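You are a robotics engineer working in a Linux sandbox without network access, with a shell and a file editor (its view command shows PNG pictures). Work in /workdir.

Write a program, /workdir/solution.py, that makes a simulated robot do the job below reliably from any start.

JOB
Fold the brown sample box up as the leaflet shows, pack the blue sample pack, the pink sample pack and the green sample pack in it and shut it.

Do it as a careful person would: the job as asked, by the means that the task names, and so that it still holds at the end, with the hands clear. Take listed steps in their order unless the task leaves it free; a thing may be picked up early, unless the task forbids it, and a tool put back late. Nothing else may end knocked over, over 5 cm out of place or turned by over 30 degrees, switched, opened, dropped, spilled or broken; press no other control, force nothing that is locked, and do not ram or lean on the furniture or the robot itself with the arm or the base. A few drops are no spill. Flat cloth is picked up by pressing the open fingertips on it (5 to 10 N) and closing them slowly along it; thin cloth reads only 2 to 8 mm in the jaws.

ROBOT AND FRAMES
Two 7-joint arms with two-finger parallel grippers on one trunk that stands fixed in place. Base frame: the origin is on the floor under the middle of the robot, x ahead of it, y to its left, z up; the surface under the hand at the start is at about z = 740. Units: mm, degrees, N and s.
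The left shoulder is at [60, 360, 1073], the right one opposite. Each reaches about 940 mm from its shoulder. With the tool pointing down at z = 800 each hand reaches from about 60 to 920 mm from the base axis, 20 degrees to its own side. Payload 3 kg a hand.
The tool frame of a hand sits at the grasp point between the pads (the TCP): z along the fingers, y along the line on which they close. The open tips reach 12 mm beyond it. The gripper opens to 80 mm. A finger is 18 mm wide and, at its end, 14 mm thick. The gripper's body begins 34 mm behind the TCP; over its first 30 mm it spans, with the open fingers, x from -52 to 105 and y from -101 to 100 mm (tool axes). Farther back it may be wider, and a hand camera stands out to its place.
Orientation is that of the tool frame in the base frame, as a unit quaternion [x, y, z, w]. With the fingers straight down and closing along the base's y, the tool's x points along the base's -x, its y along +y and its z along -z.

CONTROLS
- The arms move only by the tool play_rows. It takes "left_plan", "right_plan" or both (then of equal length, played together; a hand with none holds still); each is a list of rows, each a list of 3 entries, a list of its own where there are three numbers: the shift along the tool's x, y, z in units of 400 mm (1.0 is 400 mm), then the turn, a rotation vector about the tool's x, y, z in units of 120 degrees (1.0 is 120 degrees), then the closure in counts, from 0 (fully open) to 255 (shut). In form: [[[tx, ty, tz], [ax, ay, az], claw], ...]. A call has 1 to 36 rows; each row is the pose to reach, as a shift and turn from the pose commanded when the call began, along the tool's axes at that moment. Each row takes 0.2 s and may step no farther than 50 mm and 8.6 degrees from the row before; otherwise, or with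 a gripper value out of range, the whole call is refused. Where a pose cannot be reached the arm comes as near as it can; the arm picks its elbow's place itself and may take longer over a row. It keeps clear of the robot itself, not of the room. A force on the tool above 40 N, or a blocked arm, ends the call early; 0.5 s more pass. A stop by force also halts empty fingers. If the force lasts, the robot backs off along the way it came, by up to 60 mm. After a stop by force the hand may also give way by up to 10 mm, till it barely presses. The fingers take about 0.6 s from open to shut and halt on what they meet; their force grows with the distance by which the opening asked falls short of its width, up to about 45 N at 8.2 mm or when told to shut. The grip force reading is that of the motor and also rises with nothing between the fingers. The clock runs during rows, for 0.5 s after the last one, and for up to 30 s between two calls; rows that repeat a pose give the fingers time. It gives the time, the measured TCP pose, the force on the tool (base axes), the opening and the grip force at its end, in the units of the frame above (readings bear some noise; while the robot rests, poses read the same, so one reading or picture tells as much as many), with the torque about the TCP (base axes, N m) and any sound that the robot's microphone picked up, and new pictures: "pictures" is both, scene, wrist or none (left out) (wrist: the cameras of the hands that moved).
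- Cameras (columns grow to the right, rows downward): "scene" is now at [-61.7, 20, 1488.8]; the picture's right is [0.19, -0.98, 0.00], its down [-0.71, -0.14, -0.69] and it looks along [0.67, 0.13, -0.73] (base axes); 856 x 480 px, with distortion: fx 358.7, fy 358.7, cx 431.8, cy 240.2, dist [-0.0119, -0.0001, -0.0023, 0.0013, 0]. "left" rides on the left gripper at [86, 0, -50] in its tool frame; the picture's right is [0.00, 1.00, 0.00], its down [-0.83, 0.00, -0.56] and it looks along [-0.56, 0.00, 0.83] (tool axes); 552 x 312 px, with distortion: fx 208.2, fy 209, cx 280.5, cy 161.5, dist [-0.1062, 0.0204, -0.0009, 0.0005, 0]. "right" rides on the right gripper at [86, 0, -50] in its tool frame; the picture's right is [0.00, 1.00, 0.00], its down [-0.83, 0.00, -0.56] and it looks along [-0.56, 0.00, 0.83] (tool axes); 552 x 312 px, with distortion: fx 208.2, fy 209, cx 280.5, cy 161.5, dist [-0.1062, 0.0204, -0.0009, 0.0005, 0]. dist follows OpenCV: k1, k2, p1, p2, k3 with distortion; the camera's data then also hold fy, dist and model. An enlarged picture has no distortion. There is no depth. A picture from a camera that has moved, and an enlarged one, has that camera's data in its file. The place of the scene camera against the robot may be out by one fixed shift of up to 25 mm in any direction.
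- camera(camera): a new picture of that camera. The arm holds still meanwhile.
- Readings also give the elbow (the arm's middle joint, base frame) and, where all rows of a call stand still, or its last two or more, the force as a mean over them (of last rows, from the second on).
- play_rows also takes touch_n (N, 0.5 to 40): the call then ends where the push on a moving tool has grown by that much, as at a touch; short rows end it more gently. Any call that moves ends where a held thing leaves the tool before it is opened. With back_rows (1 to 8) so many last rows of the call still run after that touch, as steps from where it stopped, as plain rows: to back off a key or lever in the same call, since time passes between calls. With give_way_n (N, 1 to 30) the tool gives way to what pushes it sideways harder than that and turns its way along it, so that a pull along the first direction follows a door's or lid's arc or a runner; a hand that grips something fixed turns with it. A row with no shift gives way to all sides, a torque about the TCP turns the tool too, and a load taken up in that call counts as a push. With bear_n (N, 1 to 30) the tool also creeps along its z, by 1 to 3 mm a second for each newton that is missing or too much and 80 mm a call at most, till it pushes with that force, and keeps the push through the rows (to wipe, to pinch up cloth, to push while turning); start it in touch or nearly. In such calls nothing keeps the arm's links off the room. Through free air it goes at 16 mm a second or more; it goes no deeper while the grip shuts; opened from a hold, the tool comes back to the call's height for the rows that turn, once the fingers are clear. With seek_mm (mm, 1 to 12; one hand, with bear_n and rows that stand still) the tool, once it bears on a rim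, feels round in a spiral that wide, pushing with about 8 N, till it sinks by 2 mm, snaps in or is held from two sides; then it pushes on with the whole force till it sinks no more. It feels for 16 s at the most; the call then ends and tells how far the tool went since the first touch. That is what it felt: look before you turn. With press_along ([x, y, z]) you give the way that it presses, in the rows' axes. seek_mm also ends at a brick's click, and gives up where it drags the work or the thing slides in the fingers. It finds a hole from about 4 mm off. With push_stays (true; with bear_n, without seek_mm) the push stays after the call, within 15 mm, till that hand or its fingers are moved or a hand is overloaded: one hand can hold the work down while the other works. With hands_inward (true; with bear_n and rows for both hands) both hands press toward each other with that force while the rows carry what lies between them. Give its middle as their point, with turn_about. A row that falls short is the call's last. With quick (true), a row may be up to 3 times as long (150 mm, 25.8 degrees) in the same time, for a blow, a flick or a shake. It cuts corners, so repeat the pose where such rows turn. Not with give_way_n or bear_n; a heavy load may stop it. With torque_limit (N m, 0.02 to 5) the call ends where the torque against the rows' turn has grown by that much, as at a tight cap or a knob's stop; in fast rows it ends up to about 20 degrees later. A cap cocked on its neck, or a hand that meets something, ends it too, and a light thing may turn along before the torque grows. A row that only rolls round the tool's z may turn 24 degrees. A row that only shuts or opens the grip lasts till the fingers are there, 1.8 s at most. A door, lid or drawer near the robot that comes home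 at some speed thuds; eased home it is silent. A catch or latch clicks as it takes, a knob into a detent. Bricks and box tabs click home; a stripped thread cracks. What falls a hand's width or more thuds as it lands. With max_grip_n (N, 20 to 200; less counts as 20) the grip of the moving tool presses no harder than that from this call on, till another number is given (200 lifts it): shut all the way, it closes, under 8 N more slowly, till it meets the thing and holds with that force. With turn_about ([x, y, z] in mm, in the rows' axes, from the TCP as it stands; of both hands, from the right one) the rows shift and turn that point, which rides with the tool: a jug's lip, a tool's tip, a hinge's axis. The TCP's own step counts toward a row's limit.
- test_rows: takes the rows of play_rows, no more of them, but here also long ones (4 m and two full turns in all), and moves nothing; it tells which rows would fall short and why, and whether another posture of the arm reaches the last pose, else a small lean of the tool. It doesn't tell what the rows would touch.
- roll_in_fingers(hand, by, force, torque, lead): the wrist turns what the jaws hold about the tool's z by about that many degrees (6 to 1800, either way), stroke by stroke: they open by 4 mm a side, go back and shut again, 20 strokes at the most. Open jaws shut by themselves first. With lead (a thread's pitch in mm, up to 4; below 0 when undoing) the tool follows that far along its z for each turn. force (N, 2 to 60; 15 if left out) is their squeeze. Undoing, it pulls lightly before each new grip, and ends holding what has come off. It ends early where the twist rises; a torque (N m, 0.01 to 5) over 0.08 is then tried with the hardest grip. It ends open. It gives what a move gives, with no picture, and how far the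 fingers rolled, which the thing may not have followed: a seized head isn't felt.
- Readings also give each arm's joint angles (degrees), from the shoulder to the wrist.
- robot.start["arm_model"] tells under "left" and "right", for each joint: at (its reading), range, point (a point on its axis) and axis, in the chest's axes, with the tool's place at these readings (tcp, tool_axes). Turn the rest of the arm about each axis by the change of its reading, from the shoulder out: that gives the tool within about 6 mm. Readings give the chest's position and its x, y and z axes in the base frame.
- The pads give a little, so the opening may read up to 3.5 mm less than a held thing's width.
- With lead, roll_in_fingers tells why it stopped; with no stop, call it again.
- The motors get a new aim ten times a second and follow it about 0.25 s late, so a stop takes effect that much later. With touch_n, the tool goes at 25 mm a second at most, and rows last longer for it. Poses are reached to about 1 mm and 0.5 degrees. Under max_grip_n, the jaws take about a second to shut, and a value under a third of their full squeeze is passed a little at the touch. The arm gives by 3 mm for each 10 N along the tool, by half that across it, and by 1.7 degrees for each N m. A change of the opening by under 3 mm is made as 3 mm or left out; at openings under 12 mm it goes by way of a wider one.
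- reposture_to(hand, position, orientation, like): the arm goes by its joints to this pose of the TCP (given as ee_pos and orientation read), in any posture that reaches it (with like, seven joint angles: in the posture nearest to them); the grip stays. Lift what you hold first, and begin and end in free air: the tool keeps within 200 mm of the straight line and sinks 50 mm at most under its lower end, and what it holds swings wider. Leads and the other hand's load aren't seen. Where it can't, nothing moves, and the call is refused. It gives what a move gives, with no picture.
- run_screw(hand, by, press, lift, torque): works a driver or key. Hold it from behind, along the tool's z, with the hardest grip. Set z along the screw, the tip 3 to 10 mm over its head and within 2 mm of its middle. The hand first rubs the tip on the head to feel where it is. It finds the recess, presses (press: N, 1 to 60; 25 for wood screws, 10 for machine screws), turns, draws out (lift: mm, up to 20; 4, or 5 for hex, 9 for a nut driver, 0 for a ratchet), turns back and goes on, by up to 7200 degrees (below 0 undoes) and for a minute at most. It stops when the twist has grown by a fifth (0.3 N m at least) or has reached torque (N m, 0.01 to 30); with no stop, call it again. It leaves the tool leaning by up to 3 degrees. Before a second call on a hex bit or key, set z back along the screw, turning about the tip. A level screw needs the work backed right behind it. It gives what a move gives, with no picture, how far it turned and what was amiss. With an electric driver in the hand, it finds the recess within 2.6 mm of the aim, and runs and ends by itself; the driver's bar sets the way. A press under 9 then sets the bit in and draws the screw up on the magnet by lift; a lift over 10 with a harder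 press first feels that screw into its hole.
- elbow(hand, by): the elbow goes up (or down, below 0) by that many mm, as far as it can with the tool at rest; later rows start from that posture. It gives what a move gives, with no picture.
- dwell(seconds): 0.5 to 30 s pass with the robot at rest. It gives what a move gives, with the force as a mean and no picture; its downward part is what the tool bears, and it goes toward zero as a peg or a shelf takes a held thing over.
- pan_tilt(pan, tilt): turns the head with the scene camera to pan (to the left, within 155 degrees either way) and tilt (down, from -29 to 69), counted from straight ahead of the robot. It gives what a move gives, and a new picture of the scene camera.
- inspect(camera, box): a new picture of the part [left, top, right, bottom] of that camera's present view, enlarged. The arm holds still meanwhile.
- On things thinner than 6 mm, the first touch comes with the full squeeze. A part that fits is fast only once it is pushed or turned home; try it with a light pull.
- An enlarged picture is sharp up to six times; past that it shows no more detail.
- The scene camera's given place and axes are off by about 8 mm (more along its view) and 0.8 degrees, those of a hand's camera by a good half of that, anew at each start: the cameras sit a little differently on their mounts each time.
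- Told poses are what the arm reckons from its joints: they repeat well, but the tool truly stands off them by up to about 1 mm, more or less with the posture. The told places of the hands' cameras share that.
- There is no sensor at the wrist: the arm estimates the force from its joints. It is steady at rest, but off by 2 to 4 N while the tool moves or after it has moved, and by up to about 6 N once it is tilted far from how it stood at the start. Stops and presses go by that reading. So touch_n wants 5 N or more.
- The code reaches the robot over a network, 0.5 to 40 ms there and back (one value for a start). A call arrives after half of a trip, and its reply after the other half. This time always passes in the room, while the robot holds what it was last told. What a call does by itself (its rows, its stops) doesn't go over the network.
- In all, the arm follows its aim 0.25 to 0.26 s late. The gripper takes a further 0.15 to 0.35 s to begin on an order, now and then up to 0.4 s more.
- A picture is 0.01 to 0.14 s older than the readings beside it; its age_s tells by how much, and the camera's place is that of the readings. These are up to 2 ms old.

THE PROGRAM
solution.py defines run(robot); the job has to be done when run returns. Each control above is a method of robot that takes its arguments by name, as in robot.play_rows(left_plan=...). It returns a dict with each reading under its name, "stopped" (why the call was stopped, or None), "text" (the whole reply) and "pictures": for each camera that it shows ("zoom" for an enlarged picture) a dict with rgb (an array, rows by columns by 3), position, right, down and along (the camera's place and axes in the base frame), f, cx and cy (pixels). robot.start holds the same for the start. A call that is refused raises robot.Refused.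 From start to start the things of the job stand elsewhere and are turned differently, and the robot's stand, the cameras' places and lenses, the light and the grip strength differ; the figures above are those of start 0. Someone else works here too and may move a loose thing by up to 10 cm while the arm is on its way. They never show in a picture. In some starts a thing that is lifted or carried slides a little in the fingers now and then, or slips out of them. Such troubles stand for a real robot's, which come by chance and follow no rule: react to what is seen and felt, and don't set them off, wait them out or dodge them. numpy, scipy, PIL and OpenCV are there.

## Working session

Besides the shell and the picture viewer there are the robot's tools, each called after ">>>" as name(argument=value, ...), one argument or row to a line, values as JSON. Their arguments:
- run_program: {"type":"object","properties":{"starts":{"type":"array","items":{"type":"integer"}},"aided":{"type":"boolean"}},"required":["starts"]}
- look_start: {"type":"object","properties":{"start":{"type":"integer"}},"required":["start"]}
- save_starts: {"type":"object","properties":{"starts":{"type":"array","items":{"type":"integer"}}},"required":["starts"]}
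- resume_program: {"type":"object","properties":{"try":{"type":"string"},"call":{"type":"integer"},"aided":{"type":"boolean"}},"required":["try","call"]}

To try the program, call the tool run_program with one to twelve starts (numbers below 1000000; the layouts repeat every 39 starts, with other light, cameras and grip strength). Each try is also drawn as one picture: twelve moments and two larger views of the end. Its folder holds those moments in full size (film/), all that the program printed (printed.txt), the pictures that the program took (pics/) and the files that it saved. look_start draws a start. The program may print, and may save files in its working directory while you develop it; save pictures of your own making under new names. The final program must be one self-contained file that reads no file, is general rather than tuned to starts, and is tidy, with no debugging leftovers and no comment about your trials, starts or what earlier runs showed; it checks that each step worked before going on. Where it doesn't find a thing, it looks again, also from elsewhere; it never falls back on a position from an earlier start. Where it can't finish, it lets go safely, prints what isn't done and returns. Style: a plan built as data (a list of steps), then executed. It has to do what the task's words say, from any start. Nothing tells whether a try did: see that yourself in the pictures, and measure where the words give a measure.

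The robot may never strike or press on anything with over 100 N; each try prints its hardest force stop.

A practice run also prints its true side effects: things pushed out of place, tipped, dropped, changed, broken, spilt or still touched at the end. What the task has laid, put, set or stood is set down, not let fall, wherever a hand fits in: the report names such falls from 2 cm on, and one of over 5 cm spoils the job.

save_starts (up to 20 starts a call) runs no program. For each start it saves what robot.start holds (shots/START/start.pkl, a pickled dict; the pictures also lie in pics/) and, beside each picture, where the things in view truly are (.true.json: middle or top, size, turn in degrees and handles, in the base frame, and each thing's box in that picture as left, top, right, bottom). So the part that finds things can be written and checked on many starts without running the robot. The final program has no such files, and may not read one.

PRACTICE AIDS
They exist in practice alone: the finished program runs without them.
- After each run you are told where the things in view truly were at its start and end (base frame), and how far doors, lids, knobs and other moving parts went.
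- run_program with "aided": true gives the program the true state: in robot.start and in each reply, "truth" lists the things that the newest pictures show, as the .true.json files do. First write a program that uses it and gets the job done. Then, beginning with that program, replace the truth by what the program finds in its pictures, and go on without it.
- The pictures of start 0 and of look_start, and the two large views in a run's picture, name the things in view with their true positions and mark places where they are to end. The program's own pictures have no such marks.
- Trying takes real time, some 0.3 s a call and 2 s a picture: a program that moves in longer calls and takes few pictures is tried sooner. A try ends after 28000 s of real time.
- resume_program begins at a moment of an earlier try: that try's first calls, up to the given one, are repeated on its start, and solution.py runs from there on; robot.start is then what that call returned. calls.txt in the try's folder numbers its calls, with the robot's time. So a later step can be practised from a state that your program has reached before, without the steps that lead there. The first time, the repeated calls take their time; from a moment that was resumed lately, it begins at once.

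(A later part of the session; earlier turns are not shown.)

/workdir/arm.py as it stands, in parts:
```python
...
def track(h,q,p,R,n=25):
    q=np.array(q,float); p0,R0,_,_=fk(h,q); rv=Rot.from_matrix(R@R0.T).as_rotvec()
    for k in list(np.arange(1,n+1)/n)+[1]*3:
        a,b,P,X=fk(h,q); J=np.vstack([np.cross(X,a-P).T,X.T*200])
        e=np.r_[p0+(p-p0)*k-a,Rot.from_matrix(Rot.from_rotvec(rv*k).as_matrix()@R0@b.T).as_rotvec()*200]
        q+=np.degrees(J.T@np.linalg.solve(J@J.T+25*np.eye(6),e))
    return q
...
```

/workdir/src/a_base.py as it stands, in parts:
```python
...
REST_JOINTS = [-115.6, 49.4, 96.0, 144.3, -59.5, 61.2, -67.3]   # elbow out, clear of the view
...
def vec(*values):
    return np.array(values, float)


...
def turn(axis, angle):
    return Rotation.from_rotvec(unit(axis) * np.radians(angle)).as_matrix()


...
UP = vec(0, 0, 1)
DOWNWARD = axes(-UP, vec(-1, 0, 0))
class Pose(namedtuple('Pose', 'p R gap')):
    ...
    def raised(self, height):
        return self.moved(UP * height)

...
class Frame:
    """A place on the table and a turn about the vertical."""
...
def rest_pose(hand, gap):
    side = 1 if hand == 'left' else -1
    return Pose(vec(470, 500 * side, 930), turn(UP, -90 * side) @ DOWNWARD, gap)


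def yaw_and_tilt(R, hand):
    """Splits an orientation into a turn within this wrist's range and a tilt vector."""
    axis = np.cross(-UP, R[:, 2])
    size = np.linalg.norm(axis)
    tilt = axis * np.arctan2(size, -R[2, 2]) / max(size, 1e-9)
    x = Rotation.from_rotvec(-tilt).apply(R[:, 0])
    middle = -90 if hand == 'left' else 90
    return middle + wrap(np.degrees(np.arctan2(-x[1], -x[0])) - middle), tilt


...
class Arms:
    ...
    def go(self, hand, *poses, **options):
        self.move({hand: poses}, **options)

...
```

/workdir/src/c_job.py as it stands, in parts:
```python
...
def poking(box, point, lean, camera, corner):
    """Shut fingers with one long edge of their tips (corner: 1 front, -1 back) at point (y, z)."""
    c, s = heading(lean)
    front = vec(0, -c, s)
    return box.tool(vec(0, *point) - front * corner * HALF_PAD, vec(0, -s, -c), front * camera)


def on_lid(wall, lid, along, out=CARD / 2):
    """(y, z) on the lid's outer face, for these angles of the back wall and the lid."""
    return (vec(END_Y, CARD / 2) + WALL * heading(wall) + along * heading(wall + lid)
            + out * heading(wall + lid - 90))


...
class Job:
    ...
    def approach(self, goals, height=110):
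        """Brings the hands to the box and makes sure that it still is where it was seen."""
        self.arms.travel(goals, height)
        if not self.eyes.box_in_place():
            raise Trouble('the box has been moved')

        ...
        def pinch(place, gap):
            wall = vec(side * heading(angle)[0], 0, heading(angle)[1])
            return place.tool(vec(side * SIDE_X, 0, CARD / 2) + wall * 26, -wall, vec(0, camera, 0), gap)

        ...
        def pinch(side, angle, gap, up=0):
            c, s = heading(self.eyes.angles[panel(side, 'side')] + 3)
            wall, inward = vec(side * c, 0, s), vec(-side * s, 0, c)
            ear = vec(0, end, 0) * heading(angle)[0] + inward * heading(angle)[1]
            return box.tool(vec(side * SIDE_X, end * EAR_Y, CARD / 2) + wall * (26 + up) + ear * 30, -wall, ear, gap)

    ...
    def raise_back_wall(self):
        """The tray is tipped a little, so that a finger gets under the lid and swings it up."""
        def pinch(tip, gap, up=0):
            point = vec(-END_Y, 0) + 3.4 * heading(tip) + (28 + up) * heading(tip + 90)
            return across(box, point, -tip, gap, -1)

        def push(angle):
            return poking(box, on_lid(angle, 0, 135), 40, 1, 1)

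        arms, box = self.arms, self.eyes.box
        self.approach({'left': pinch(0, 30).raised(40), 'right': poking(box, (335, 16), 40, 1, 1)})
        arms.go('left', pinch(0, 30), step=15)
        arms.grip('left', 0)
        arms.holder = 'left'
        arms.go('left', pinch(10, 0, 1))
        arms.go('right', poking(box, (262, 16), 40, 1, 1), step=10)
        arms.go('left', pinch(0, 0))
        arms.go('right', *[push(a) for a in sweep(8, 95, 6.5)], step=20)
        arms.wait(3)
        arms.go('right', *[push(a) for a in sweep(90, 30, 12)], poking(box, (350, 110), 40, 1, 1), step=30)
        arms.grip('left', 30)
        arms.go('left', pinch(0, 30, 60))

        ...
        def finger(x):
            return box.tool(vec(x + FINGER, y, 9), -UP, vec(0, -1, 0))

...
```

```bash
cd /workdir; ./L 1 200 | sed 's/NS8. FS8. //; s/NFE.. FFE.. //'
```

```text
== /workdir/runs/066_start30
edge 338 left 452 station 528 -40 box(530,-42,179) NBE80 FBE80  b(99,-306,9,-84) p(-2,-281,9,-89) g(-149,-234,9,-89)
6 t251 roll the inner wall over 
      7 L[-45.0 -226.6 86.1] f[0.7 1.2 0.8] w43.7 g0 R[94.0 52.6 76.8] f[1.2 1.0 -1.7] w30.0 g0 box(530,-42,179) NS79 NBE80 FBE80 FW21
      10 L[-45.4 -227.2 37.3] f[0.8 1.3 -0.9] w43.7 g0 R[94.1 52.8 36.4] f[-0.6 1.7 -2.2] w30.0 g0 box(530,-42,179) NS79 NBE80 FBE80 FW21
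      11 R[94.1 53.8 36.5] f[-0.8 1.6 -1.4] w2.8 g24 box(529,-42,179) NS87 NBE80 FBE80 FW21
      12 R[93.4 52.9 36.3] f[0.6 3.3 6.7] w2.8 g24 box(530,-41,179) NS87 NBE80 FBE80 FW21
      13 L[-45.7 -64.6 56.4] f[-0.9 -1.2 5.7] w44.1 g0 box(532,-45,177) NFE99 FFE102 NBE80 FBE80 FW91 WT76 IW14
      14 L[-44.9 -74.7 34.8] f[1.3 1.8 3.0] w15.1 g9 box(531,-43,178) NBE80 FBE80 FW89 WT77 IW91
      15 L[-44.7 -75.2 34.4] f[2.1 1.4 4.3] w13.1 g13 box(531,-43,178) NBE80 FBE80 FW90 WT72 IW99
      16 L[-44.9 -76.9 34.6] f[4.8 -0.2 5.2] w9.1 g24 box(531,-43,178) NBE80 FBE80 FW90 WT70 IW110
      17 L[-44.1 -75.8 35.8] f[1.0 2.0 0.7] w20.6 g0 box(530,-42,179) NBE80 FBE80 FW89 WT65 IW98
      18 L[-45.2 -77.7 34.8] f[0.0 -2.6 1.2] w9.6 g5 box(530,-42,178) NBE80 FBE80 FW90 WT67 IW112
      19 L[-45.5 -78.5 18.9] f[-0.6 -2.5 9.3] w9.5 g4 box(530,-41,179) NBE80 FBE80 FW90 WT68 IW112
   ! 20 heard: click, click
      20 L[-45.9 -77.9 17.3] f[5.5 -7.8 29.2] w10.4 g6 box(530,-42,179) NBE80 FBE80 FW90 WT80 IW99
      21 L[-45.4 -78.4 18.2] f[-0.4 -1.9 1.6] w9.6 g5 box(529,-41,179) NBE80 FBE80 FW90 WT80 IW100
      22 L[-45.3 -78.4 19.1] f[-1.5 -1.0 2.2] w39.6 g0 box(529,-41,179,t1) NBE80 FBE80 FW90 WT79 IW100
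      23 L[-44.7 -78.6 83.7] f[1.5 1.0 -1.3] w39.6 g0 box(529,-41,179,t1) NBE80 FBE80 FW90 WT79 IW100
      24 R[93.9 52.6 36.3] f[-1.1 1.2 -1.7] w29.7 g0 box(529,-41,179) NBE80 FBE80 FW90 WT79 IW100
      25 R[93.2 93.6 103.0] f[0.4 0.7 -1.1] w29.7 g0 box(529,-41,179) NBE80 FBE80 FW90 WT79 IW100
      26 L[69.5 -541.6 179.0] f[-0.3 1.6 -1.8] w39.6 g0 R[52.1 458.9 190.2] f[1.8 -0.3 -0.8] w29.7 g0 box(529,-41,179) NBE80 FBE80 FW90 WT79 IW100
    ok box(529,-41,179) NBE80 FBE80 FW90 WT79 IW100  
    ok box(529,-41,179) NBE80 FBE80 FW90 WT79 IW100  
29 t294 press the back ears in 
      30 L[-0.5 -47.6 22.3] f[-0.3 -0.4 -0.3] w0.0 g19 R[-40.3 105.7 71.4] f[1.0 2.1 0.2] w0.0 g19 box(529,-41,179) NBE80 FBE80 FW90 WT79 IW100
      33 L[-0.4 -48.6 17.0] f[2.5 -5.1 19.9] w0.0 g19 box(529,-41,179) NBE80 FBE80 FW90 WT79 IW100
      34 R[-39.8 104.7 36.9] f[0.6 1.6 1.2] w0.0 g18 box(529,-41,179) NBE80 FBE80 FW90 WT79 IW100
      35 R[-63.8 49.4 36.7] f[1.3 2.7 -0.2] w0.0 g19 box(529,-41,179) NBE80 FBE163 FW90 WT79 IW100
      36 R[-39.9 101.8 36.9] f[-0.3 -0.6 0.5] w0.0 g19 box(529,-42,179) NBE80 FBE88 FW90 WT79 IW100
      37 R[40.4 105.8 36.4] f[0.9 2.1 0.9] w0.0 g19 box(529,-42,179) NBE80 FBE88 FW90 WT79 IW100
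      38 R[64.6 49.1 37.4] f[-1.8 3.1 -0.5] w0.0 g19 box(529,-42,179) NBE166 FBE88 FW90 WT79 IW100
      39 R[40.5 102.3 37.1] f[-1.1 0.7 0.3] w0.0 g19 box(529,-42,179) NBE88 FBE88 FW90 WT79 IW100
      40 L[0.0 -48.1 95.4] f[-1.0 -0.3 -2.7] w0.0 g19 R[40.7 101.9 96.4] f[0.3 2.4 0.5] w0.0 g18 box(529,-42,179) NBE88 FBE87 FW90 WT79 IW100
      41 L[68.6 -539.7 190.2] f[0.3 0.3 -1.7] w0.0 g19 R[51.5 459.6 189.9] f[-0.6 1.0 -2.2] w0.0 g19 box(529,-42,179) NBE88 FBE87 FW90 WT79 IW100
43 t320 press the back ears in #2 <- box(529,-42,179) NBE88 FBE87 FW90 WT79 IW100
      44 L[-0.3 -47.8 22.2] f[1.5 2.0 1.0] w0.0 g19 R[-38.1 100.1 71.0] f[-0.4 3.3 1.3] w0.0 g19 box(529,-42,179) NBE88 FBE87 FW90 WT79 IW100
      47 L[-0.2 -47.8 17.0] f[2.3 -6.4 20.7] w0.0 g19 box(529,-42,179) NBE88 FBE87 FW90 WT79 IW100
      48 R[-37.8 100.3 37.4] f[-0.5 3.0 0.0] w0.0 g19 box(529,-42,179) NBE88 FBE87 FW90 WT79 IW100
      49 R[-64.0 49.4 37.0] f[2.3 2.4 0.9] w0.0 g19 box(529,-42,179) NBE88 FBE163 FW90 WT79 IW100
      50 R[-40.1 101.6 37.6] f[0.5 1.2 -0.2] w0.0 g19 box(529,-42,179) NBE88 FBE90 FW90 WT79 IW100
      51 L[-0.7 -48.5 95.2] f[-1.3 1.3 -0.8] w0.0 g19 R[-40.5 102.9 96.8] f[-0.7 0.2 -1.3] w0.0 g19 box(529,-42,179) NBE88 FBE90 FW90 WT79 IW100
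      52 L[68.6 -541.2 190.0] f[0.9 -0.3 0.6] w0.0 g19 R[51.2 459.7 190.0] f[0.1 1.0 1.1] w0.0 g19 box(529,-42,179) NBE88 FBE90 FW90 WT79 IW100
    ok box(529,-42,179) NBE88 FBE90 FW90 WT79 IW100  
54 t338 fold the near wing up 
    ok box(533,-42,178) NBE88 FBE90 FW90 WT79 IW100 NW90  
70 t377 fold the far wing up 
    ok box(534,-43,177) NBE88 FBE90 FW90 WT79 IW100 NW90 FW87  
87 t414 fold the flap up 
    ok box(535,-43,177) NBE88 FBE90 FW90 WT79 IW100 NW90 FW87 F54  
    ok box(535,-43,177) NBE88 FBE90 FW90 WT79 IW100 NW90 FW87 F54  
103 t444 raise the back wall 
      104 L[34.3 -250.3 189.9] f[1.4 -0.4 -2.1] w30.0 g0 R[15.6 391.3 189.9] f[2.0 1.1 -1.0] w0.0 g19 box(535,-43,177) NBE88 FBE90 FW90 WT79 IW100 NW90 FW87 F54
   ! 105 right hand out of reach, approached as far as the arm can: row 6 (row 6: joint 2, 7 at its end (1 is at the shoulder); short by 3.0 mm and 6.0 degrees)
      105 L[11.7 -135.0 189.9] f[-0.8 -0.2 -1.5] w30.0 g0 R[6.4 365.4 191.0] f[1.1 3.7 -4.0] w0.0 g19 box(535,-43,177) NBE88 FBE90 FW90 WT79 IW100 NW90 FW87 F54
   TROUBLE right hand out of reach, approached as far as the arm can: row 6 (row 6: joint 2, 7 at its end (1 is at the shoulder); short by 3.0 mm and 6.0 degrees)
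      106 R[7.2 396.6 241.8] f[0.6 0.8 -1.9] w0.0 g19 box(535,-43,177) NBE88 FBE90 FW90 WT79 IW100 NW90 FW87 F54
      107 L[11.5 -136.0 249.7] f[1.2 -0.9 -0.8] w30.0 g0 box(535,-43,177) NBE88 FBE90 FW90 WT79 IW100 NW90 FW87 F54
      108 L[92.4 -540.2 188.6] f[2.1 -1.4 2.0] w30.0 g0 box(535,-43,177) NBE88 FBE90 FW90 WT79 IW100 NW90 FW87 F54
      109 R[32.7 444.4 240.2] f[0.3 2.7 -0.9] w0.0 g19 box(535,-43,177) NBE88 FBE90 FW90 WT79 IW100 NW90 FW87 F54
      110 R[41.2 460.1 188.8] f[-0.5 -0.8 1.5] w0.0 g19 box(535,-43,177) NBE88 FBE90 FW90 WT79 IW100 NW90 FW87 F54
114 t464 raise the back wall #2 <- box(535,-43,177) NBE88 FBE90 FW90 WT79 IW100 NW90 FW87 F54
      115 L[34.3 -250.9 189.5] f[-0.7 1.5 -1.8] w30.0 g0 R[14.9 391.0 190.1] f[2.1 2.4 -0.9] w0.0 g19 box(535,-43,177) NBE88 FBE90 FW90 WT79 IW100 NW90 FW87 F54
   ! 116 right hand out of reach, approached as far as the arm can: row 6 (row 6: joint 2, 7 at its end (1 is at the shoulder); short by 3.0 mm and 6.0 degrees)
      116 L[11.5 -135.4 189.7] f[-2.1 -0.2 -1.1] w30.0 g0 R[6.1 366.1 190.1] f[0.2 1.9 -2.3] w0.0 g19 box(535,-43,177) NBE88 FBE90 FW90 WT79 IW100 NW90 FW87 F54
   TROUBLE right hand out of reach, approached as far as the arm can: row 6 (row 6: joint 2, 7 at its end (1 is at the shoulder); short by 3.0 mm and 6.0 degrees)
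      117 R[6.9 396.7 241.5] f[1.0 0.3 -3.1] w0.0 g19 box(535,-43,177) NBE88 FBE90 FW90 WT79 IW100 NW90 FW87 F54
      118 L[11.4 -136.3 249.9] f[0.3 -1.0 -4.5] w30.0 g0 box(535,-43,177) NBE88 FBE90 FW90 WT79 IW100 NW90 FW87 F54
      119 L[94.0 -539.3 188.9] f[-0.1 1.9 -1.1] w30.0 g0 box(535,-43,177) NBE88 FBE90 FW90 WT79 IW100 NW90 FW87 F54
      120 R[32.7 444.3 240.6] f[-0.4 2.5 -0.2] w0.0 g19 box(535,-43,177) NBE88 FBE90 FW90 WT79 IW100 NW90 FW87 F54
      121 R[41.4 459.0 190.1] f[0.5 0.4 0.2] w0.0 g19 box(535,-43,177) NBE88 FBE90 FW90 WT79 IW100 NW90 FW87 F54
125 t484 raise the back wall #3 <- box(535,-43,177) NBE88 FBE90 FW90 WT79 IW100 NW90 FW87 F54
      126 L[34.1 -250.4 189.8] f[-1.7 -0.3 -3.0] w30.0 g0 R[16.1 390.9 189.5] f[2.3 1.3 -2.5] w0.0 g19 box(535,-43,177) NBE88 FBE90 FW90 WT79 IW100 NW90 FW87 F54
   ! 127 right hand out of reach, approached as far as the arm can: row 6 (row 6: joint 2, 7 at its end (1 is at the shoulder); short by 3.0 mm and 6.0 degrees)
      127 L[11.8 -136.5 189.6] f[-0.2 1.3 -1.3] w30.0 g0 R[6.7 365.8 190.3] f[-0.1 2.4 -1.1] w0.0 g18 box(535,-43,177) NBE88 FBE90 FW90 WT79 IW100 NW90 FW87 F54
   TROUBLE right hand out of reach, approached as far as the arm can: row 6 (row 6: joint 2, 7 at its end (1 is at the shoulder); short by 3.0 mm and 6.0 degrees)
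      128 R[7.0 396.8 241.9] f[0.6 1.0 -3.2] w0.0 g19 box(535,-43,177) NBE88 FBE90 FW90 WT79 IW100 NW90 FW87 F54
      129 L[12.0 -136.1 250.3] f[-1.1 0.3 -1.7] w30.0 g0 box(535,-43,177) NBE88 FBE90 FW90 WT79 IW100 NW90 FW87 F54
      130 L[91.7 -538.7 190.5] f[0.3 2.4 -0.7] w30.0 g0 box(535,-43,177) NBE88 FBE90 FW90 WT79 IW100 NW90 FW87 F54
      131 R[32.1 444.3 240.9] f[-0.3 -0.2 -0.9] w0.0 g19 box(535,-43,177) NBE88 FBE90 FW90 WT79 IW100 NW90 FW87 F54
      132 R[41.2 459.8 190.5] f[1.6 0.3 0.5] w0.0 g19 box(535,-43,177) NBE88 FBE90 FW90 WT79 IW100 NW90 FW87 F54
    FAILED box(535,-43,177) NBE88 FBE90 FW90 WT79 IW100 NW90 FW87 F54  
end 136
```

```bash
cd /workdir; cat dev/e29.py dev/e31.py | cut -c1-220; python3 - <<'E'
import pickle,glob,numpy as np
from scipy.spatial.transform import Rotation as R
s=pickle.load(open('shots/0/start.pkl','rb'))
for h in('left','right'): print(h,[j['range'] for j in s['arm_model'][h]['joints']] if 'joints' in s['arm_model'][h] else s['arm_model'][h])
seen=set()
for f in sorted(glob.glob('runs/058*/p*.pkl')+glob.glob('runs/066*/p*.pkl')):
    d=pickle.load(open(f,'rb'))
    for h in('left','right'):
        r=d['read']; M=R.from_quat(r[h+'_orientation']).as_matrix(); p=np.round(r[h+'_ee_pos'],-1)
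        k=(h,tuple(p))
        if k in seen: continue
        seen.add(k)
        print(h,p,'yaw %.0f'%np.degrees(np.arctan2(-M[1,0],-M[0,0])),'tilt %.0f'%np.degrees(np.arccos(-M[2,2])),np.round(r[h+'_joint angles']))
E
```

```text
def run(robot):
    g=Rig(robot); home(g); g.cam('scene'); B=truebox(g); st(g,B)
    crease(g,'right','left',(0,282.6),(0,1),39.4,(0,170),(1,0),104,rho=0,hlean=(0,-1),hdeg=12,lean=((40,90),(0,15)),pre=7,wait=.5)
    park(g,'left','right'); g.cam('scene'); B=truebox(g); st(g,B,'flap')
    G=lambda t,gap=0,up=0:yz(B,0,A(-81.6,0)+(rot((0,0,1),t)@A(3.4,28+up,0))[:2],-t,gap,-1)
    travel(g,{'left':G(0,30),'right':poke(B,0,(335,16),40)},high=850)
    g.move({'left':[G(0)]}); g.move({'left':[G(10,0,1)]}); st(g,B,'tilt')
    g.move({'right':[poke(B,0,(262,16),40)]},step=10); st(g,B,'under')
    g.move({'left':[G(0)]}); st(g,B,'level')
    P=lambda a,b,tau,s=130,off=T/2:poke(B,0,lidpt(a,b,s,off),tau)
    g.move({'right':[P(a,0,40,135) for a in np.linspace(8,95,15)]},step=20); g.take(g.robot.dwell(seconds=3)); view(g,B,(0,60,90),120); st(g,B,'up')
    g.move({'right':[P(a,0,40,135) for a in np.linspace(90,30,6)]+[poke(B,0,(350,110),40)]},step=30)
    g.move({'left':[G(0,30)]*3+[G(0,30,60)]})
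    home(g); g.cam('scene'); st(g,B,'rest'); view(g,B,(0,60,90),120)
def straddle(B,b,gap=60,cam=1):
    p2=A(82.6,39); o=lidpt(90,b,0,T/2)-p2; d=D2(90+b)
    q=-o@d+np.sqrt((o@d)**2-o@o+gap**2); ch=(o+q*d)/gap
    return yz(B,0,p2+ch*gap/2,np.degrees(np.arctan2(ch[1],-ch[0])),gap,cam)
def run(robot):
    g=Rig(robot); home(g); g.cam('scene'); B=truebox(g); st(g,B); CAM=-1
    P=lambda a,b,tau,s=130,off=T/2:poke(B,0,lidpt(a,b,s,off),tau,0,-1,1 if a+b<180-tau else -1)
    W=lambda dz:poke(B,0,(-83,51+dz),-40,0,1,-.6)
    travel(g,{'left':W(8),'right':P(20,0,40,135)},high=960); base={'left':g.force('left')}
    g.move({'left':[W(-2)]},step=3); bear(g,{'left':(-UP,10)},base); st(g,B,'hold')
    g.move({'right':[P(a,0,40,130) for a in np.linspace(30,90,7)]+[P(90,b,45,s) for b,s in ((10,120),(20,110),(30,100),(45,85))]},step=25); st(g,B,'b45')
    g.move({'right':[yz(B,0,lidpt(90,45,75,T/2),45,0,CAM)]}); st(g,B,'rolled'); log(g.r['right_joint angles'])
    g.move({'right':[yz(B,0,lidpt(90,48,s,T/2),42,60,CAM) for s in (70,60,50,40,30,22)]+[straddle(B,50,cam=CAM)]},step=10); st(g,B,'straddle')
    Fl=lambda b,c,off=T/2:poke(B,0,flappt(90,b,c,23,off),-20,0,1,-1)
    g.move({'left':[W(10),poke(B,0,(-130,75),-40,0,1,-1),poke(B,0,(-130,190),-20,0,1,-1)]}); st(g,B,'left off')
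    g.move({'left':[Fl(50,55,20),Fl(50,62)]},step=20); st(g,B,'on flap'); view(g,B,(0,0,70),90)
    for b,c in ((55,75),(62,88),(68,99),(74,100),(79,99)):
        g.move({'left':[Fl(b,c)],'right':[straddle(B,b,cam=CAM)]},step=6); st(g,B,f'{b} {c}')
    view(g,B,(0,0,70),90)
    g.move({'left':[poke(B,0,(-120,90),-20,0,1,-1)]}); st(g,B,'left off')
    for b in (85,90,95,100):
        g.move({'right':[straddle(B,b,cam=CAM)]},step=4); st(g,B,f'b{b}','R')
    home(g,'left'); g.take(robot.dwell(seconds=5))
    for up in (8,20,80):
        p,R,_=straddle(B,92,cam=CAM); g.go('right',p-R[:,2]*up,R,step=8); g.cam('scene'); st(g,B,f'up{up}','R')
    home(g)
    for i in range(3):
        g.cam('scene'); log({k:g.truth[k]['now'] for k in ('lid','back wall','lid flap')}); g.take(robot.dwell(seconds=20))
    view(g,B,(0,0,50),80)
left {'at': [-5.84, -8.95, 1.66, 140.78, 0.3, 48.04, -4.5], 'range': [[-164.0, 164.0], [-99.0, 99.0], [-164.0, 164.0], [6.0, 174.0], [-164.0, 164.0], [-33.0, 179.0], [-209.0, 119.0]], 'point': [[60.0, 360.0, 0.0], [60.0, 360.0, 0.0], [11.1, 355.0, 312.2], [92.4, 360.9, 325.0], [432.5, 386.8, 130.3], [432.5, 386.8, 130.3], [520.5, 393.6, 23.5]], 'axis': [[0.0, 0.0, -1.0], [-0.1017, 0.9948, 0.0], [0.1548, 0.0158, -0.9878], [-0.0733, 0.9973, 0.0045], [-0.7428, -0.0576, 0.667], [-0.0767, 0.9971, 0.0006], [-0.0021, -0.0008, 1.0]], 'slides': [False, False, False, False, False, False, False], 'tcp': [520.7, 393.7, -76.5], 'tool_axes': [[-1.0, 0.0018, -0.0021], [0.0018, 1.0, 0.0008], [0.0021, 0.0008, -1.0]]}
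right {'at': [16.09, 6.21, 4.92, 114.64, -0.62, 59.15, 21.29], 'range': [[-164.0, 164.0], [-99.0, 99.0], [-164.0, 164.0], [6.0, 174.0], [-164.0, 164.0], [-33.0, 179.0], [-209.0, 119.0]], 'point': [[60.0, -360.0, 0.0], [60.0, -360.0, 0.0], [92.8, -350.5, 314.1], [169.4, -321.1, 305.3], [516.3, -186.8, 179.3], [516.3, -186.8, 179.3], [598.3, -154.8, 72.4]], 'axis': [[0.0, 0.0, 1.0], [-0.2772, 0.9608, 0.0], [0.1039, 0.03, 0.9941], [-0.3581, 0.9336, 0.0093], [0.8001, 0.312, -0.5124], [-0.3633, 0.9317, 0.0], [0.0004, 0.0002, -1.0]], 'slides': [False, False, False, False, False, False, False], 'tcp': [598.4, -154.8, -27.6], 'tool_axes': [[-1.0, -0.0001, -0.0004], [-0.0001, 1.0, 0.0002], [0.0004, 0.0002, -1.0]]}
left [470. 500. 930.] yaw -90 tilt 0 [-116.   49.   96.  144.  -59.   61.  -67.]
right [ 470. -500.  930.] yaw 90 tilt 0 [-116.   48.   96.  144.  -59.   60.  -68.]
left [530. 170. 830.] yaw 174 tilt 0 [ -52.   59.   73.  129.  -74.   59. -118.]
left [540. 240. 780.] yaw -90 tilt 0 [-55.  54.  63. 131. -75.  48. -28.]
left [670. 180. 830.] yaw -93 tilt 0 [-36.  59.  61. 103. -61.  58. -43.]
left [680. 190. 780.] yaw -90 tilt 0 [-33.  63.  56.  99. -63.  56. -41.]
left [430. -80. 760.] yaw -33 tilt 12 [  4.  47.  40. 120. -39.  26.  37.]
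right [ 610. -140.  760.] yaw 167 tilt 12 [ -44.   71.   63.  114.  -78.   46. -106.]
right [ 480. -120.  820.] yaw 77 tilt 12 [-29.  30.  53. 139. -72.  32.   8.]
left [490. -30. 760.] yaw 0 tilt 12 [  4.  43.  32. 121. -36.  18.  62.]
right [690. -50. 760.] yaw 160 tilt 12 [ -25.   78.   63.   91.  -74.   51. -102.]
left [630.  60. 810.] yaw -92 tilt 9 [-20.  63.  59.  94. -53.  66. -38.]
right [ 530. -230.  760.] yaw 89 tilt 0 [-48.  51.  56. 132. -73.  42. -26.]
left [530. 120. 760.] yaw -91 tilt 0 [-30.  52.  53. 123. -68.  43. -21.]
right [ 630. -150.  810.] yaw 90 tilt 9 [-33.  59.  60. 104. -54.  62. -40.]
left [540. 160. 760.] yaw -71 tilt 12 [-29.  45.  48. 128. -84.  37.  12.]
right [530. -80. 760.] yaw 179 tilt 0 [ -32.   64.   62.  119.  -78.   55. -103.]
left [580. 180. 830.] yaw -1 tilt 0 [-32.  37.  50. 124. -46.  40.  49.]
right [430. -90. 820.] yaw 90 tilt 15 [-35.  35.  55. 145. -68.  15. -11.]
left [460. 510. 810.] yaw -39 tilt 0 [-96.  36.  65. 145. -65.  36. -16.]
left [470. 500. 810.] yaw -69 tilt 1 [-98.  47.  70. 142. -70.  47. -42.]
right [440. -90. 820.] yaw 90 tilt 15 [-37.  37.  57. 144. -67.  17. -12.]
left [530.  10. 760.] yaw -91 tilt 10 [-19.  58.  52. 115. -64.  36. -18.]
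right [ 570. -150.  810.] yaw 89 tilt 0 [-36.  48.  58. 122. -60.  47. -28.]
right [ 570. -140.  810.] yaw 89 tilt 0 [-38.  50.  60. 122. -63.  49. -26.]
left [ 380. -240.  760.] yaw -21 tilt 12 [ 26.  56.  36.  99. -37.  31.  58.]
right [ 570. -300.  760.] yaw 179 tilt 12 [ -69.   73.   67.  126.  -80.   52. -131.]
left [ 490. -220.  760.] yaw -2 tilt 12 [ 21.  62.  37.  87. -41.  36.  70.]
right [ 670. -290.  760.] yaw 158 tilt 12 [ -56.   74.   64.  109.  -76.   49. -115.]
left [ 520. -220.  760.] yaw -93 tilt 12 [ 13.  72.  50.  79. -56.  46. -19.]
right [ 530. -380.  760.] yaw 67 tilt 0 [-66.  47.  54. 134. -73.  38. -21.]
```

```bash
cd /workdir; cat arm.py; cat feas.py | head -50; grep -n "def poke" -A8 dev/lib2.py
```

```text
import numpy as np,pickle
from scipy.spatial.transform import Rotation as Rot
from scipy.optimize import least_squares
np.set_printoptions(precision=1,suppress=True,linewidth=200)
M=pickle.load(open('shots/10/start.pkl','rb'))['arm_model']; CH=np.array([0,0,1073.])
def fk(h,q):
    m=M[h]; R=np.eye(3); t=CH.copy(); pts=[];axs=[]
    for i in range(7):
        a=np.array(m['axis'][i]); p=np.array(m['point'][i]); pts.append(R@p+t); axs.append(R@a)
        Ri=Rot.from_rotvec(a*np.radians(q[i]-m['at'][i])).as_matrix(); t=t+R@(p-Ri@p); R=R@Ri
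    return R@m['tcp']+t,R@np.array(m['tool_axes']).T,np.array(pts),np.array(axs)
def swivel(h,q):
    p,R,P,X=fk(h,q); d=P[4]-P[0]; d/=np.linalg.norm(d); e=P[3]-P[0]; e-=d*(e@d)
    up=np.array([0,0,1.])-d*d[2]; up/=np.linalg.norm(up); out=np.cross(up,d)*(1 if h=='left' else -1)
    return np.degrees(np.arctan2(e@out,e@up))
def ik(h,p,R,sw,q0):
    def f(q):
        a,b,_,_=fk(h,q); return np.r_[a-p,Rot.from_matrix(b@R.T).as_rotvec()*200,(swivel(h,q)-sw)*.3]
    lo,hi=np.array(M[h]['range']).T
    r=least_squares(f,np.clip(q0,lo+1,hi-1),bounds=(lo,hi)); return r.x,np.linalg.norm(r.fun[:6])
def track(h,q,p,R,n=25):
    q=np.array(q,float); p0,R0,_,_=fk(h,q); rv=Rot.from_matrix(R@R0.T).as_rotvec()
    for k in list(np.arange(1,n+1)/n)+[1]*3:
        a,b,P,X=fk(h,q); J=np.vstack([np.cross(X,a-P).T,X.T*200])
        e=np.r_[p0+(p-p0)*k-a,Rot.from_matrix(Rot.from_rotvec(rv*k).as_matrix()@R0@b.T).as_rotvec()*200]
        q+=np.degrees(J.T@np.linalg.solve(J@J.T+25*np.eye(6),e))
    return q
if __name__=='__main__':
    D=np.diag([-1.,1,-1]); Z=lambda a:Rot.from_euler('z',a,degrees=True).as_matrix()
    print(fk('right',[133.1,-58.6,-102.0,115.8,-65.0,67.5,-119.7])[0],swivel('right',[133.1,-58.6,-102.0,115.8,-65.0,67.5,-119.7]),swivel('right',[54.4,-46.0,-76.8,152.5,-56.2,57.4,-37.8]))
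    print(track('right',[54.4,-46.0,-76.8,152.5,-56.2,57.4,-37.8],np.array([600,-150,900.]),Z(180)@D))
    for sw in (25,35,45,55):
        q,e=ik('right',np.array([470,-500,930.]),Z(90)@D,sw,[-100,45,90,150,-50,55,-60]); print(sw,q,e)
        for p,y in (((600,-100,755),180),((780,-100,755),180),((400,-100,755),0),((550,-330,755),90),((550,100,755),90)):
            q2=track('right',q,np.array(p,float),Z(y)@D); print('    ',p,q2,round(swivel('right',q2)),fk('right',q2)[2][3])
exec(open('src/a_base.py').read()); exec(open('src/c_job.py').read())
import json,glob
for s in range(39):
    th={}
    for f in glob.glob(f'shots/{s}/pics/*.true.json'):
        for t in json.load(open(f))['things']: th[t['name']]=t
    b=th['brown sample box']; box=Frame(*b['centre'][:2],b['yaw']); c=side_crease(box,facing_side(box))
    w=lambda h,p:reach(h,p.p-p.R[:,2]*205)
    r=[w(other(c.lifter),holding(box,c)),w(c.lifter,Swing(box,c).at((48,0))),w(c.lifter,Swing(box,c).pushing(142,2))]
    P=[Frame(*th[k+' sample pack']['centre'][:2],th[k+' sample pack']['yaw']) for k in COLOURS]
    print(s,c.lifter[0],round(c.slant),np.round(r).astype(int),'FAR' if max(r)>770 else '',round(min(room_to_grip(a,b) for a in P for b in P if a is not b)),end=' | ' if s%3<2 else '\n')
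136:def poke(B,x,pt,tau,gap=0,cam=1,k=1):
137-    """closing axis along x. tau>0: body leans to +y. cam=1: camera on the -y/upper side. k=1: pt is the tip's -y/upper corner"""
138-    t=np.radians(tau); z=A(0,-np.sin(t),-np.cos(t)); o=A(0,-np.cos(t),np.sin(t))
139-    return B(A(x,*pt)-o*k*HW-z*TIP),B.F(z,o*cam),gap
140-def recrease(g,hl,hh,o,u,L,hp,side,a0,top,rho=12,hdeg=12,lean=((40,90),(0,20))):
141-    B=truebox(g); u=A(*u); side=A(*side)
142-    H=hold(g,B,hh,hp,-u,-side,hdeg); F=Flap(B,o,u,L,side,rho); P=lambda a,pre=2:F.push(a,pre=pre,lean=np.interp(a,*lean))
143-    travel(g,{hh:H(6),hl:P(a0,-6)},high=850); base={hh:g.force(hh)}
144-    g.move({hh:[H(-8)]},step=4); bear(g,{hh:(-UP,22)},base)
```

```bash
cd /workdir; cat > t_a.py <<'E'
exec(open('src/a_base.py').read()); exec(open('src/c_job.py').read())
import arm
for bx in (480,530,570,640):
  for by in (-40,-57):
    box=Frame(bx,by,180)
    for spin in (0,15,25):
        def P(pt,lean):
            p=poking(box,pt,lean,1,1); return p._replace(R=p.R@turn(UP,spin))
        q=np.array(REST_JOINTS,float); g=P((335,16),40)
        (y0,t0),(y1,t1)=yaw_and_tilt(rest_pose('right',0).R,'right'),yaw_and_tilt(g.R,'right'); y1=y1%360
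        for k in np.linspace(0,1,7)[1:]:
            R=Rotation.from_rotvec(t1*k).as_matrix()@turn(UP,y0+(y1-y0)*k)@DOWNWARD
            q=arm.track('right',q,rest_pose('right',0).p*(1-k)+k*vec(*g.p[:2],930),R,6)
        o=[]
        for p in [g,P((262,16),40)]+[P(on_lid(a,0,135),40) for a in (30,60,95)]:
            q=arm.track('right',q,p.p,p.R,6); o.append(q.copy())
        print(bx,by,spin,round(y1),o[0].round(),o[2].round(),o[-1].round())
E
python3 t_a.py
```

```text
480 -40 0 270 [-110.  105.   68.  135.  -79.   69. -250.] [-103.  106.   74.  143.  -81.   68. -233.] [ -75.  106.   87.  143.  -86.   64. -206.]
480 -40 15 255 [-110.  103.   68.  135.  -78.   67. -235.] [-102.  104.   74.  143.  -79.   66. -219.] [ -75.  103.   86.  143.  -85.   62. -191.]
480 -40 25 245 [-109.  102.   67.  135.  -77.   66. -225.] [-102.  102.   74.  143.  -79.   64. -209.] [ -75.  102.   86.  143.  -84.   60. -181.]
480 -57 0 270 [-112.  105.   69.  134.  -78.   70. -251.] [-105.  106.   75.  143.  -79.   69. -236.] [ -78.  106.   87.  143.  -84.   65. -208.]
480 -57 15 255 [-111.  103.   68.  134.  -77.   69. -237.] [-104.  104.   75.  143.  -78.   67. -221.] [ -78.  103.   86.  144.  -83.   62. -193.]
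480 -57 25 245 [-110.  102.   68.  134.  -76.   67. -227.] [-104.  102.   75.  143.  -77.   66. -211.] [ -78.  102.   86.  144.  -82.   61. -183.]
530 -40 0 270 [-101.  106.   72.  127.  -77.   68. -250.] [ -94.  105.   78.  134.  -78.   67. -234.] [ -70.  103.   88.  134.  -82.   62. -210.]
530 -40 15 255 [-101.  104.   71.  127.  -75.   66. -235.] [ -94.  103.   77.  135.  -77.   65. -220.] [ -70.  101.   88.  134.  -80.   60. -195.]
530 -40 25 245 [-100.  103.   71.  127.  -74.   65. -225.] [ -93.  102.   77.  135.  -76.   64. -210.] [ -70.   99.   87.  134.  -79.   59. -185.]
530 -57 0 270 [-102.  106.   72.  126.  -76.   70. -251.] [ -96.  106.   78.  134.  -77.   68. -236.] [ -72.  103.   88.  135.  -81.   63. -212.]
530 -57 15 255 [-102.  104.   72.  126.  -75.   68. -237.] [ -95.  104.   78.  134.  -76.   66. -222.] [ -72.  101.   88.  135.  -79.   61. -197.]
530 -57 25 245 [-101.  103.   71.  126.  -74.   67. -227.] [ -95.  102.   78.  134.  -75.   65. -212.] [ -72.   99.   87.  135.  -78.   60. -187.]
570 -40 0 270 [ -94.  106.   74.  120.  -75.   68. -250.] [ -87.  105.   80.  127.  -76.   66. -236.] [ -65.  101.   89.  127.  -79.   62. -213.]
570 -40 15 255 [ -94.  105.   74.  120.  -73.   66. -236.] [ -87.  103.   80.  127.  -74.   65. -221.] [ -65.   99.   89.  127.  -77.   60. -199.]
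570 -40 25 245 [ -93.  103.   73.  120.  -72.   65. -226.] [ -87.  102.   79.  127.  -73.   64. -211.] [ -65.   98.   88.  127.  -76.   58. -189.]
570 -57 0 270 [ -95.  107.   75.  119.  -74.   69. -252.] [ -89.  105.   80.  127.  -75.   68. -238.] [ -68.  101.   89.  127.  -78.   62. -215.]
570 -57 15 255 [ -95.  105.   74.  119.  -73.   68. -237.] [ -89.  103.   80.  127.  -74.   66. -223.] [ -68.   99.   89.  127.  -76.   61. -200.]
570 -57 25 245 [ -94.  104.   74.  119.  -72.   67. -228.] [ -89.  102.   80.  127.  -73.   65. -213.] [ -68.   98.   88.  128.  -75.   59. -191.]
640 -40 0 270 [ -82.  107.   79.  106.  -71.   69. -253.] [ -76.  104.   84.  113.  -72.   67. -239.] [ -57.   99.   91.  113.  -74.   62. -220.]
640 -40 15 255 [ -82.  105.   78.  106.  -70.   67. -238.] [ -76.  102.   83.  113.  -70.   65. -225.] [ -57.   97.   90.  113.  -72.   60. -205.]
640 -40 25 245 [ -81.  104.   77.  106.  -69.   66. -228.] [ -76.  101.   82.  113.  -69.   64. -215.] [ -57.   96.   89.  113.  -71.   59. -195.]
640 -57 0 270 [ -83.  107.   79.  105.  -71.   70. -254.] [ -78.  104.   84.  113.  -71.   68. -241.] [ -59.   99.   91.  114.  -73.   63. -221.]
640 -57 15 255 [ -82.  105.   78.  105.  -69.   69. -240.] [ -77.  102.   83.  113.  -70.   66. -226.] [ -59.   97.   90.  114.  -71.   61. -207.]
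640 -57 25 245 [ -82.  104.   78.  105.  -68.   68. -230.] [ -77.  101.   83.  113.  -69.   65. -217.] [ -59.   96.   89.  114.  -70.   60. -197.]
```

```bash
cd /workdir; python3 - <<'E'
s=open('src/a_base.py').read()
s=s.replace("middle = -90 if hand == 'left' else 90","middle = -60 if hand == 'left' else 60")
open('src/a_base.py','w').write(s)
s=open('src/c_job.py').read()
s=s.replace('''        def push(angle):
            return poking(box, on_lid(angle, 0, 135), 40, 1, 1)

        arms, box = self.arms, self.eyes.box
        self.approach({'left': pinch(0, 30).raised(40), 'right': poking(box, (335, 16), 40, 1, 1)})''','''        def finger(point, spin=12):
            """Close to the table the camera has to be on top; higher up the wrist turns back."""
            pose = poking(box, point, 40, 1, 1)
            return pose._replace(R=pose.R @ turn(UP, -spin))

        def push(angle):
            return finger(on_lid(angle, 0, 135, 4), np.interp(angle, (15, 70), (12, 75)))

        arms, box = self.arms, self.eyes.box
        self.approach({'left': pinch(0, 30).raised(40), 'right': finger((335, 18))})''')
s=s.replace("arms.go('right', poking(box, (262, 16), 40, 1, 1), step=10)","arms.go('right', finger((262, 18)), step=10)")
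s=s.replace("poking(box, (350, 110), 40, 1, 1), step=30)","finger((350, 110), 60), step=30)")
open('src/c_job.py','w').write(s)
E
cat > t_a.py <<'E'
exec(open('src/a_base.py').read()); exec(open('src/c_job.py').read())
import arm
for bx in (480,530,640):
    box=Frame(bx,-40,180)
    def P(pt,spin=12):
        p=poking(box,pt,40,1,1); return p._replace(R=p.R@turn(UP,-spin))
    q=np.array(REST_JOINTS,float); g=P((335,16))
    (y0,t0),(y1,t1)=yaw_and_tilt(rest_pose('right',0).R,'right'),yaw_and_tilt(g.R,'right')
    for k in np.linspace(0,1,7)[1:]:
        R=Rotation.from_rotvec(t1*k).as_matrix()@turn(UP,y0+(y1-y0)*k)@DOWNWARD
        q=arm.track('right',q,rest_pose('right',0).p*(1-k)+k*vec(*g.p[:2],930),R,6)
    o=[]
    for p in [g,P((262,16))]+[P(on_lid(a,0,135),np.interp(a,(15,70),(12,75))) for a in (15,30,60,95)]:
        q=arm.track('right',q,p.p,p.R,6); o.append(q.copy())
    print(bx,round(y1),*[x.round() for x in o],sep='\n  ')
E
python3 t_a.py; grep -n "" runs/066*/calls.txt | sed -n 243,249p
```

```text
480
  -78
  [-77.  47.  52. 142.  -2.  26.  52.]
  [-69.  48.  53. 146.  -1.  18.  57.]
  [-74.  45.  59. 148.   1.  20.  58.]
  [-81.  43.  69. 150.  -4.  23.  50.]
  [-85.  46.  83. 152. -13.  24.  35.]
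  [-69.  44.  83. 150. -14.  17.  37.]
530
  -78
  [-71.  51.  51. 133.  -4.  30.  55.]
  [-65.  51.  52. 137.  -3.  22.  60.]
  [-68.  48.  57. 139.  -1.  24.  62.]
  [-74.  46.  65. 141.  -5.  26.  52.]
  [-77.  48.  78. 143. -15.  28.  36.]
  [-63.  47.  78. 141. -16.  21.  38.]
640
  -78
  [-59.  59.  49. 111.  -6.  39.  61.]
  [-54.  59.  49. 115.  -6.  32.  66.]
  [-56.  56.  52. 117.  -4.  34.  67.]
  [-59.  54.  59. 119.  -8.  36.  56.]
  [-61.  55.  69. 120. -17.  37.  37.]
  [-50.  55.  70. 118. -20.  32.  37.]
243:243 437.1 s dwell
244:244 439.4 s play_rows
245:245 444.1 s play_rows
246:246 444.2 s camera
247:247 444.3 s inspect
248:248 448.1 s play_rows
249:249 449.8 s play_rows
```

```bash
cd /workdir; python3 - <<'E'
s=open('src/c_job.py').read()
s=s.replace('''        def finger(point, spin=12):
            """Close to the table the camera has to be on top; higher up the wrist turns back."""
            pose = poking(box, point, 40, 1, 1)
            return pose._replace(R=pose.R @ turn(UP, -spin))

        def push(angle):
            return finger(on_lid(angle, 0, 135, 4), np.interp(angle, (15, 70), (12, 75)))
''','''        def finger(point):
            """The camera has to be on top, which takes the wrist near the end of its range."""
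            pose = poking(box, point, 40, 1, 1)
            return pose._replace(R=pose.R @ turn(UP, -13))

        def push(angle):
            return finger(on_lid(angle, 0, 135, 3))
''')
s=s.replace("finger((350, 110), 60)","finger((350, 110))")
open('src/c_job.py','w').write(s)
E
./mk b_truth "VERBOSE=('pack','back wall','lid'); FROM=['raise the back']; SEED={'front wall':90,'near side':89,'far side':89}"
```

```text
(no output)
```

>>> resume_program(
  try="066_start30",
  call=247,
  aided=true,
)

```text
start 30: the program ran to its end; ended at 669 s after 148 calls; force stops 3, the hardest at 55 N; side effects: none; picture: runs/067_start30/film.png
truly, at the start (base frame, mm): brown sample box middle [572.0, -144.0, 741.0], turned 167.0 degrees; blue sample pack middle [436.0, 266.0, 749.0], turned 95.0 degrees; brown sample box inside top [572.0, -146.0, 743.0], turned 167.0 degrees; pink sample pack middle [534.0, 167.0, 749.0], turned -6.0 degrees; green sample pack middle [673.0, 184.0, 749.0], turned -93.0 degrees; brown sample box right side middle [459.0, -119.0, 741.0], turned to 0.0 degrees (shut 90.0, open 0.0); brown sample box back wall middle [549.0, -248.0, 741.0], turned to -0.0 degrees (shut 90.0, open 0.0); brown sample box right back ear middle [436.0, -221.0, 741.0], turned to 0.0 degrees (shut 90.0, open 0.0); brown sample box front wall middle [596.0, -41.0, 741.0], turned to -0.0 degrees (shut 90.0, open 0.0); brown sample box right front ear middle [483.0, -14.0, 741.0], turned to -0.0 degrees (shut 90.0, open 0.0); brown sample box left side middle [685.0, -170.0, 741.0], turned to 0.0 degrees (shut 90.0, open 0.0); brown sample box wall top middle [602.0, -15.0, 741.0], turned to -0.0 degrees (shut 90.0, open 0.0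); brown sample box left back ear middle [662.0, -273.0, 741.0], turned to 0.0 degrees (shut 90.0, open 0.0); brown sample box lid middle [527.0, -346.0, 741.0], turned to 0.0 degrees (shut 90.0, open 0.0); brown sample box right lid wing middle [423.0, -325.0, 741.0], turned to 0.0 degrees (shut 90.0, open 0.0); brown sample box inner wall middle [608.0, 12.0, 741.0], turned to 0.0 degrees (shut 90.0, open 0.0)
truly, at the end (base frame, mm): brown sample box middle [535.0, -23.0, 741.0], turned 178.0 degrees; blue sample pack middle [604.0, -28.0, 752.0], turned 89.0 degrees; brown sample box inside top [535.0, -24.0, 743.0], turned 178.0 degrees; pink sample pack middle [559.0, -28.0, 752.0], turned 89.0 degrees; green sample pack middle [497.0, -26.0, 752.0], turned -93.0 degrees; brown sample box back wall middle [533.0, -106.0, 766.0], turned to 86.3 degrees (shut 90.0, open 0.0); brown sample box left back ear middle [598.0, -103.0, 766.0], turned to 89.3 degrees (shut 90.0, open 0.0)
truly, parts that move: brown sample box right side turns from 90 (shut) to 0 (open) degrees: 0 at the start, 0 to 88.9 on the way, 88.7 at the end; brown sample box back wall turns from 90 (shut) to 0 (open) degrees: -0 at the start, -0.1 to 90.5 on the way, 86.3 at the end; brown sample box right back ear turns from 90 (shut) to 0 (open) degrees: 0 at the start, 0 to 165.7 on the way, 89.3 at the end; brown sample box front wall turns from 90 (shut) to 0 (open) degrees: -0 at the start, -0 to 90.9 on the way, 89.6 at the end; brown sample box right front ear turns from 90 (shut) to 0 (open) degrees: -0 at the start, -0 to 98.7 on the way, 89.6 at the end; brown sample box left side turns from 90 (shut) to 0 (open) degrees: 0 at the start, 0 to 88.8 on the way, 88.6 at the end;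 brown sample box wall top turns from 90 (shut) to 0 (open) degrees: -0 at the start, -0 to 80.3 on the way, 75.4 at the end; brown sample box left back ear turns from 90 (shut) to 0 (open) degrees: 0 at the start, 0 to 163.3 on the way, 89.3 at the end
shut the lid: stopped in row 4 (right hand): the force on the tool passed its limit at 49 N (the readings are from after the stop); the commanded pose is now the measured one
shut the lid: stopped in row 4 (right hand): the force on the tool passed its limit at 46 N (the readings are from after the stop); the commanded pose is now the measured one
shut the lid: stopped in row 16 (left hand): the force on the tool passed its limit at 55 N (the readings are from after the stop); the commanded pose is now the measured one
Not done: shut the lid
```

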